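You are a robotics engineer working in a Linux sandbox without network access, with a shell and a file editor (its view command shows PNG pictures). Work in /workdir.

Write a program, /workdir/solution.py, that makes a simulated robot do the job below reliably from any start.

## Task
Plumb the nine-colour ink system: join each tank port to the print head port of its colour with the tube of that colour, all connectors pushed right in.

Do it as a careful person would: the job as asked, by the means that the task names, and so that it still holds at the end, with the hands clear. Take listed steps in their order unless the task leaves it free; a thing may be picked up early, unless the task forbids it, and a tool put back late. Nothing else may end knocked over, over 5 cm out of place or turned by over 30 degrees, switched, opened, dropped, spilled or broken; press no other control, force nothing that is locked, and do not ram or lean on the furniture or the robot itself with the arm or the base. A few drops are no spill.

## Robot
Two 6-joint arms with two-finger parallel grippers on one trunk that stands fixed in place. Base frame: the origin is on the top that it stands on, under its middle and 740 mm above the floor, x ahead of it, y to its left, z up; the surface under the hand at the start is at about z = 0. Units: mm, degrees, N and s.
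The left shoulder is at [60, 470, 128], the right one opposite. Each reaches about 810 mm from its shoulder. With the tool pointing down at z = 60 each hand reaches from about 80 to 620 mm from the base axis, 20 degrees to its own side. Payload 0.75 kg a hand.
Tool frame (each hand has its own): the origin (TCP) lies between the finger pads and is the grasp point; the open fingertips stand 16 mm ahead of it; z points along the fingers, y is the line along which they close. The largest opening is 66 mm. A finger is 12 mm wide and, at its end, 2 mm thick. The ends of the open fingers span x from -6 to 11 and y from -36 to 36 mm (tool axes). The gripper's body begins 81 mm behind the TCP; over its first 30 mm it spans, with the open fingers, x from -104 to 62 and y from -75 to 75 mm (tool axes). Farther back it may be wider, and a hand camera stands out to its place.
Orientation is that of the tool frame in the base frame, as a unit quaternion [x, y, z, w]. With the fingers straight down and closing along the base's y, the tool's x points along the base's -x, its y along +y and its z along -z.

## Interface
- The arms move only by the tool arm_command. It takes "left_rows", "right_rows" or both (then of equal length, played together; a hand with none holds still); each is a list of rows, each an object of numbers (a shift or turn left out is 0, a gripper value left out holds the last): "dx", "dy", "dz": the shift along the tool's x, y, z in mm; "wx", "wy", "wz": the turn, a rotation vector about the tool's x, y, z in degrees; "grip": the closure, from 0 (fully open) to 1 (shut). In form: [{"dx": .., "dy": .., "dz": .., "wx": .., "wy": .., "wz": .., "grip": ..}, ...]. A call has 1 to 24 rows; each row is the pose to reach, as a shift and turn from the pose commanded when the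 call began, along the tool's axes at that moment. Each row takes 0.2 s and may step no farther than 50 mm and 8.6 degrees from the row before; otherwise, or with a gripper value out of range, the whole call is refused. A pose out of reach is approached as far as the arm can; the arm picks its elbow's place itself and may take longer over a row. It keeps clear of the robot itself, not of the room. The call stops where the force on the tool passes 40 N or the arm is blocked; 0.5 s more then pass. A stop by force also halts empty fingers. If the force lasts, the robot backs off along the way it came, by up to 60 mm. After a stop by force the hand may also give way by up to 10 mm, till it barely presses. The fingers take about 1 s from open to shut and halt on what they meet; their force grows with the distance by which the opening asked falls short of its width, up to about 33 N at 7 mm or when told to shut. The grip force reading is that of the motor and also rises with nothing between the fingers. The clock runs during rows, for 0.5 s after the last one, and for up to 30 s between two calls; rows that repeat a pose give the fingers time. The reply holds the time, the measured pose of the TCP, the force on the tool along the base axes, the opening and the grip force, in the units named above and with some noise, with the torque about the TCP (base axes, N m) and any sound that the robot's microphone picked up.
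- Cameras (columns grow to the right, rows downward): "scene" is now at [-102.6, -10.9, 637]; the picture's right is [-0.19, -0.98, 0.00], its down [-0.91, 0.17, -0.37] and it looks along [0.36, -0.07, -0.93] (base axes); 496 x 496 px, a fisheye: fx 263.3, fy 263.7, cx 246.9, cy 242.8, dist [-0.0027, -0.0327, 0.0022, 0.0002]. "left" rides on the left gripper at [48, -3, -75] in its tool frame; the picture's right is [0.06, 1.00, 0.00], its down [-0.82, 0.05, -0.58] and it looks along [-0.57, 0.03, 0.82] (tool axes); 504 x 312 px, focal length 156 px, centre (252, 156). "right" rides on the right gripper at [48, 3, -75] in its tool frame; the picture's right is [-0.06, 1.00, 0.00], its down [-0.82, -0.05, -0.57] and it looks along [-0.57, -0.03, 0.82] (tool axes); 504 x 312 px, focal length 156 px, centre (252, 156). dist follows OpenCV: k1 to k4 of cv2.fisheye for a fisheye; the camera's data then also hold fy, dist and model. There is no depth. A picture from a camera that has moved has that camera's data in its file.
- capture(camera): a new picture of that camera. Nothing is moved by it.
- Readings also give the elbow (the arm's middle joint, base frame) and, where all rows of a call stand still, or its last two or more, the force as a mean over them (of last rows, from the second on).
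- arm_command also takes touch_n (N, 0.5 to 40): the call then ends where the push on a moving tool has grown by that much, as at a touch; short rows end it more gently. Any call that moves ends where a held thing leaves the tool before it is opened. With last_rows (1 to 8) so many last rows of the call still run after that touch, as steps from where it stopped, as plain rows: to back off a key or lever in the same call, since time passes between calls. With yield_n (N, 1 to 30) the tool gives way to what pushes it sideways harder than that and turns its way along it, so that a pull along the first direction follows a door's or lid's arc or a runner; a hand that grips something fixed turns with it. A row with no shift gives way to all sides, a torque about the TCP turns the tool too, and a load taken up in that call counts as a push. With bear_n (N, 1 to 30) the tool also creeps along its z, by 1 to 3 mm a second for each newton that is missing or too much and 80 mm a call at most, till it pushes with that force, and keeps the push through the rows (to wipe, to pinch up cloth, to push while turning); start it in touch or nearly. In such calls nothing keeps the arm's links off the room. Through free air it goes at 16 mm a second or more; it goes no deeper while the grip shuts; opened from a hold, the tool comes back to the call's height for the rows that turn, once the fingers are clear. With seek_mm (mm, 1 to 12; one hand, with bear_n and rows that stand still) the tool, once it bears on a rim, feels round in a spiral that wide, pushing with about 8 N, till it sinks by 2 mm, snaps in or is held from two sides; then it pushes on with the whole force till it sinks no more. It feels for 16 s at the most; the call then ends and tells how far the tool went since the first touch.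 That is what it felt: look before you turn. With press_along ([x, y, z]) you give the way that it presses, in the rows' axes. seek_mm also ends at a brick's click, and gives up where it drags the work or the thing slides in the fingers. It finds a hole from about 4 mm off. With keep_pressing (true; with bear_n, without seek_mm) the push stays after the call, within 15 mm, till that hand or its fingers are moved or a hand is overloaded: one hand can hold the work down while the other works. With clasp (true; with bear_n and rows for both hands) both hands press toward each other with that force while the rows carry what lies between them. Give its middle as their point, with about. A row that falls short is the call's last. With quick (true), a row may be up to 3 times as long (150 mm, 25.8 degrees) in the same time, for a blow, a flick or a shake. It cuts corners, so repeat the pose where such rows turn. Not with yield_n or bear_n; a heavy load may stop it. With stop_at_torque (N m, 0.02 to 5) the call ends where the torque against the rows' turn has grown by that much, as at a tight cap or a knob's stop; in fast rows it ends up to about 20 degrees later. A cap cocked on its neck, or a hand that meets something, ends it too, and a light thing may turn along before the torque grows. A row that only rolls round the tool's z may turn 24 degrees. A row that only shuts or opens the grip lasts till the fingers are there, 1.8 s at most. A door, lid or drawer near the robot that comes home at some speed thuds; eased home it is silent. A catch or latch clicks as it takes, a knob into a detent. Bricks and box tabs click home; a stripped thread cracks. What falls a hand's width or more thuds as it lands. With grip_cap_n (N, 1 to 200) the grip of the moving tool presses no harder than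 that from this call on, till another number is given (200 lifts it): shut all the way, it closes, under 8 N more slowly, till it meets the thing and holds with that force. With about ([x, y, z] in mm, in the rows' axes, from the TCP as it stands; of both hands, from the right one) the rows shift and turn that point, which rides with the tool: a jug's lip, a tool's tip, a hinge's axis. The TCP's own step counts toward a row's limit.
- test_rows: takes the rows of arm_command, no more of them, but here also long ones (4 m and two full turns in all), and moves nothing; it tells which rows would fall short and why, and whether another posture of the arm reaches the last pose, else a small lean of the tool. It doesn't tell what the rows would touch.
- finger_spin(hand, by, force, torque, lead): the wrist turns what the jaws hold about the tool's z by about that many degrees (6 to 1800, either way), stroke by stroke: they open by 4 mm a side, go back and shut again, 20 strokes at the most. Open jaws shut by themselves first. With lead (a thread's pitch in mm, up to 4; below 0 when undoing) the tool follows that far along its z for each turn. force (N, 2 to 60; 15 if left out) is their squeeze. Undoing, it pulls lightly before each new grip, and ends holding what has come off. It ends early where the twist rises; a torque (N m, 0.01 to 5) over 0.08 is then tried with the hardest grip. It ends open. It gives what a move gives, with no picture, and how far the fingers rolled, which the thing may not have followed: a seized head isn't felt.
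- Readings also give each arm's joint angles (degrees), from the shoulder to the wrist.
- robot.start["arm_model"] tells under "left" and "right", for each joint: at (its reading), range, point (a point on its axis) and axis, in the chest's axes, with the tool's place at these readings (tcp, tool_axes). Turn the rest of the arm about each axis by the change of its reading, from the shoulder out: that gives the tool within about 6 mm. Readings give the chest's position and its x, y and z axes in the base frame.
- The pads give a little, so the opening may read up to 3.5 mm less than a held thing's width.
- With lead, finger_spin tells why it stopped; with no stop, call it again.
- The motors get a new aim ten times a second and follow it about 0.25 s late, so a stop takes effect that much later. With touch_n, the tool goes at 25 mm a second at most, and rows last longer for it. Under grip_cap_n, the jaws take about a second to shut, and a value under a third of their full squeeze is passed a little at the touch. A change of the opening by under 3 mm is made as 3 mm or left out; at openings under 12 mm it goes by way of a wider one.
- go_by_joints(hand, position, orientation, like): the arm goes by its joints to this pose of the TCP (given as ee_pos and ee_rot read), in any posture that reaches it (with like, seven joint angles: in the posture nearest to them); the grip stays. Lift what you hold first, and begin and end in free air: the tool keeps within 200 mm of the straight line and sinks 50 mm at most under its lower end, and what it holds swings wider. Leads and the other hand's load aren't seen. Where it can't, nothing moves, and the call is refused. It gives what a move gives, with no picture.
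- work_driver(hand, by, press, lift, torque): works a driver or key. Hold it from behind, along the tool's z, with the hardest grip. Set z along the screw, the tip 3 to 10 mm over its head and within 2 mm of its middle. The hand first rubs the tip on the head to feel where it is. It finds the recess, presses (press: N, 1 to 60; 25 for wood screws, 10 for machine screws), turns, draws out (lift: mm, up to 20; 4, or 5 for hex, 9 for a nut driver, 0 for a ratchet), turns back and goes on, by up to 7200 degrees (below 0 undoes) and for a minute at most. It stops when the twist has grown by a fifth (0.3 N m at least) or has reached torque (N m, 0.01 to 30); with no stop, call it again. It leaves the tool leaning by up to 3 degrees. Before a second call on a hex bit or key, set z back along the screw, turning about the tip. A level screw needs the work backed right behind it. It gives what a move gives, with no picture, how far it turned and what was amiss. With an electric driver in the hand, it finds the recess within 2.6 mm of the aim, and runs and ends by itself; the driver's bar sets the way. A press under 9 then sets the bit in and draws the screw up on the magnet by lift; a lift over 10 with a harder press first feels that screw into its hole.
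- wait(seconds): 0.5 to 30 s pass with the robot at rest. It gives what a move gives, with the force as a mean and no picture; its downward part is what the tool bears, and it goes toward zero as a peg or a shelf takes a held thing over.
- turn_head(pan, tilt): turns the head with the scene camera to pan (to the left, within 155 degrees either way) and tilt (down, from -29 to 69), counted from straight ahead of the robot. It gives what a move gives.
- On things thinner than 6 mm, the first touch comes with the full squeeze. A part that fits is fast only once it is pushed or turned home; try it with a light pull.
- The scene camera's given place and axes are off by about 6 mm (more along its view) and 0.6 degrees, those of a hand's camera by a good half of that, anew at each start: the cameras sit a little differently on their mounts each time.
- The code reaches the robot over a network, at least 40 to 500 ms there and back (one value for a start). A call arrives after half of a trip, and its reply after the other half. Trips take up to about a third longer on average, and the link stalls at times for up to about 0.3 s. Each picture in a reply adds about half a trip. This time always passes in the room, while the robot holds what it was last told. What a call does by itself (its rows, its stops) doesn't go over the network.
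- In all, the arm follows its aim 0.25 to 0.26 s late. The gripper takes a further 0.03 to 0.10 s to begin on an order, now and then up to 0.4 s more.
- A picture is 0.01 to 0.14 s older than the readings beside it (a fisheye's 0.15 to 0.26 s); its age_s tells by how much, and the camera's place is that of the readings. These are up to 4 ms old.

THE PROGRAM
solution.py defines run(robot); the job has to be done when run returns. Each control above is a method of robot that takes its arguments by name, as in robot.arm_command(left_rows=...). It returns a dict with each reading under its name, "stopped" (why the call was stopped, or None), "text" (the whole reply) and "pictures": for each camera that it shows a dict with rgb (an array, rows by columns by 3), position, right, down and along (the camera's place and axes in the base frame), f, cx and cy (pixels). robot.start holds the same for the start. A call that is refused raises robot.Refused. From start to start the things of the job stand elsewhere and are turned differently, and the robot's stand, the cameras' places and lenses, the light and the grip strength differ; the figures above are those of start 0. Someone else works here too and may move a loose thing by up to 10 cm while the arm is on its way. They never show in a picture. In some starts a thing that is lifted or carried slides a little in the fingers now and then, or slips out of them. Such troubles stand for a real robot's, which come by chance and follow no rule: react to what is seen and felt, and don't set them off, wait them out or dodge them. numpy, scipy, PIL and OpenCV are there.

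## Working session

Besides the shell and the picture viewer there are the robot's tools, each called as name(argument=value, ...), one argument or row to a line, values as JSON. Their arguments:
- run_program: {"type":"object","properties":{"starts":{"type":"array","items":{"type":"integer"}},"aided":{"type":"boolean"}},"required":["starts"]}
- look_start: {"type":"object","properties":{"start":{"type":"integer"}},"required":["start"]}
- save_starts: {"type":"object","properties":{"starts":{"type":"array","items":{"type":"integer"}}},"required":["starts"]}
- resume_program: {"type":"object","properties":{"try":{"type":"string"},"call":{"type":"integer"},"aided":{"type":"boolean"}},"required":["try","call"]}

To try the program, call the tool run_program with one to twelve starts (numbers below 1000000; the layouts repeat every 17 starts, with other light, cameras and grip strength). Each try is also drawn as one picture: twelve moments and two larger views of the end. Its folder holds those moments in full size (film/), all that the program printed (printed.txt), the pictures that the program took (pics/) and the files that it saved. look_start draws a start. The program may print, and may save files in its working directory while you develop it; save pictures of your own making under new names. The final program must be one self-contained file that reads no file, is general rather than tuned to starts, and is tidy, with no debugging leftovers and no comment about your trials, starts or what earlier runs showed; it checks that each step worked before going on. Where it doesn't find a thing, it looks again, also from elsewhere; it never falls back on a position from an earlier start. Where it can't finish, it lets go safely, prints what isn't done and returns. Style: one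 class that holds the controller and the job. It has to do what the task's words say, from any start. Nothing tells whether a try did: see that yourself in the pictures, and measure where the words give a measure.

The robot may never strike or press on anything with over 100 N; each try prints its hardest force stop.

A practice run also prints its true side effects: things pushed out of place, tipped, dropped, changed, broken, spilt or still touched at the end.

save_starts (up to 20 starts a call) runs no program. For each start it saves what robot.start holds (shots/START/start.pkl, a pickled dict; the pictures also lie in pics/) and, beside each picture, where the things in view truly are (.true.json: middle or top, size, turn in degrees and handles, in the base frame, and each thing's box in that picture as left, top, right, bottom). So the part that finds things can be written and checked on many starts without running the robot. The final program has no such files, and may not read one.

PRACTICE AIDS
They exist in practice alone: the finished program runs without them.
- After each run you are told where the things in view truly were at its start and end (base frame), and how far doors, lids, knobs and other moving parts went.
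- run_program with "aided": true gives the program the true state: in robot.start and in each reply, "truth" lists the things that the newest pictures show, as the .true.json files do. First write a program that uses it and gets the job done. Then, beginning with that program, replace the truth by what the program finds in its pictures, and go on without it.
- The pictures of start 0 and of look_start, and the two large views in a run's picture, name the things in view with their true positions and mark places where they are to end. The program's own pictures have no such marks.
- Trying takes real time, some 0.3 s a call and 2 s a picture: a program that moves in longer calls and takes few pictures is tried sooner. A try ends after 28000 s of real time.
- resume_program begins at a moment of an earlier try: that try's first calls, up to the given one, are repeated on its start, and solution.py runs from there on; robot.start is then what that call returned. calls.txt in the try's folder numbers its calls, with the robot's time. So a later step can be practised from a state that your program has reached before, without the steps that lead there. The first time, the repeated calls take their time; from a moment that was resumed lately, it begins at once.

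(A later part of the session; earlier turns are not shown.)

View /workdir/pics/b.png

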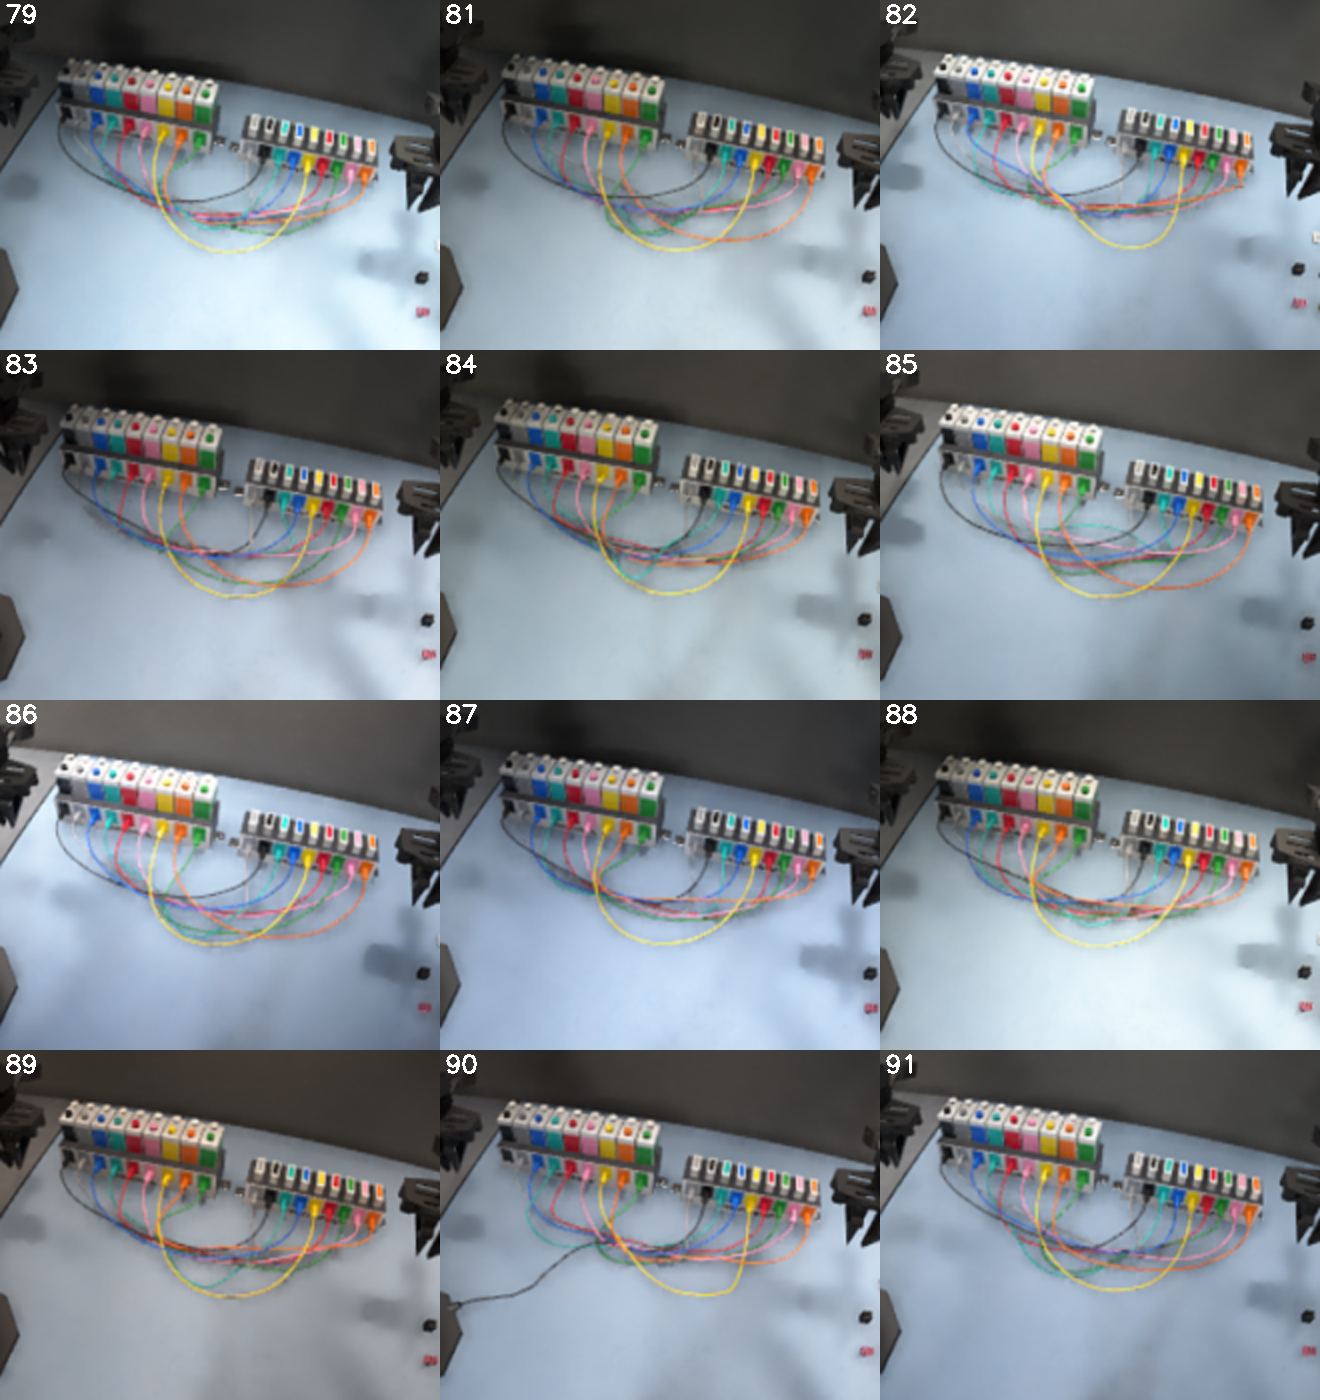

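View /workdir/runs/036_start90/film.png

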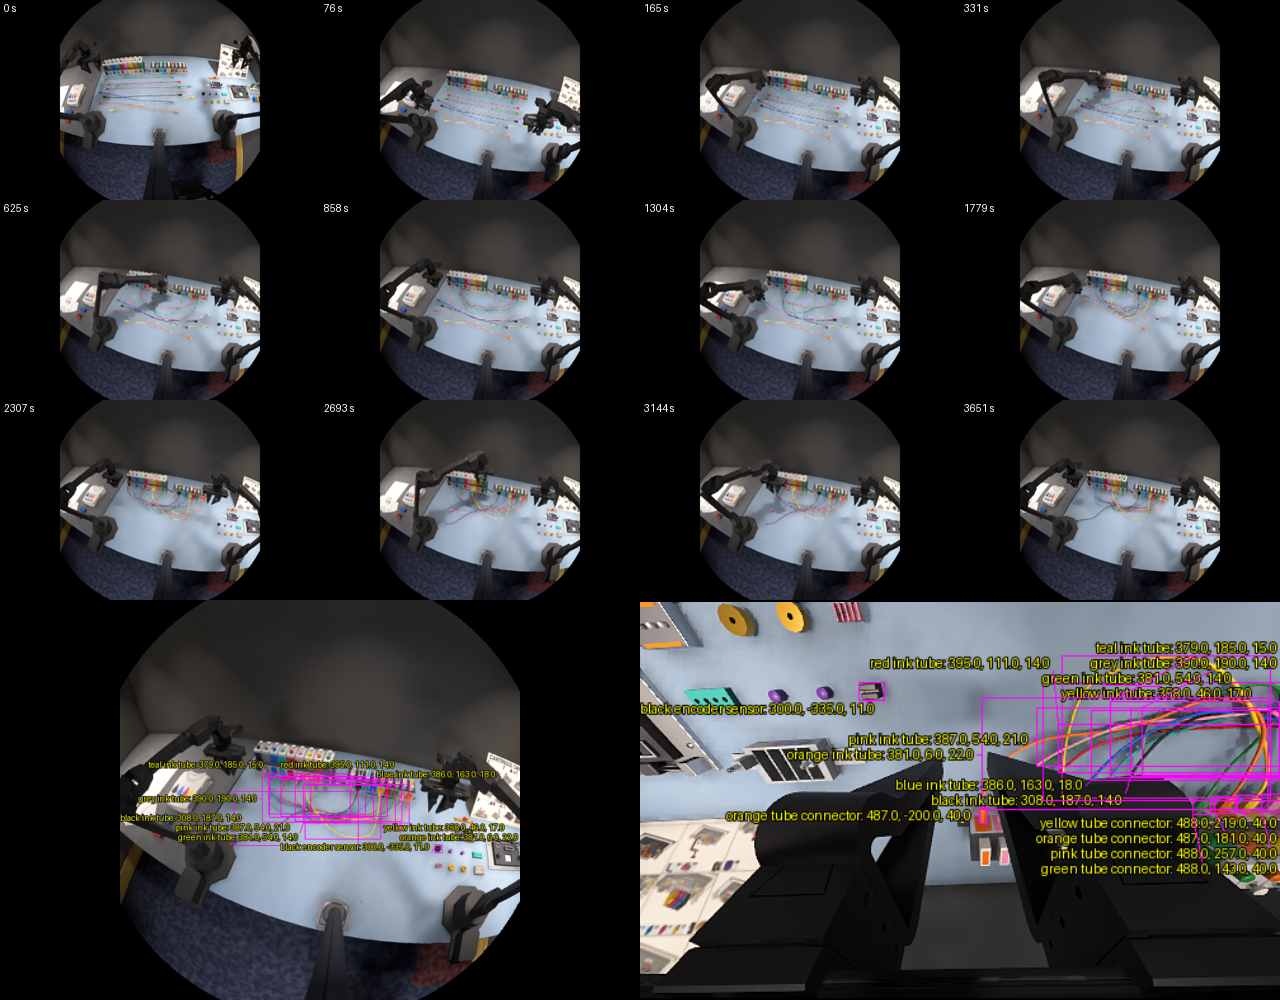

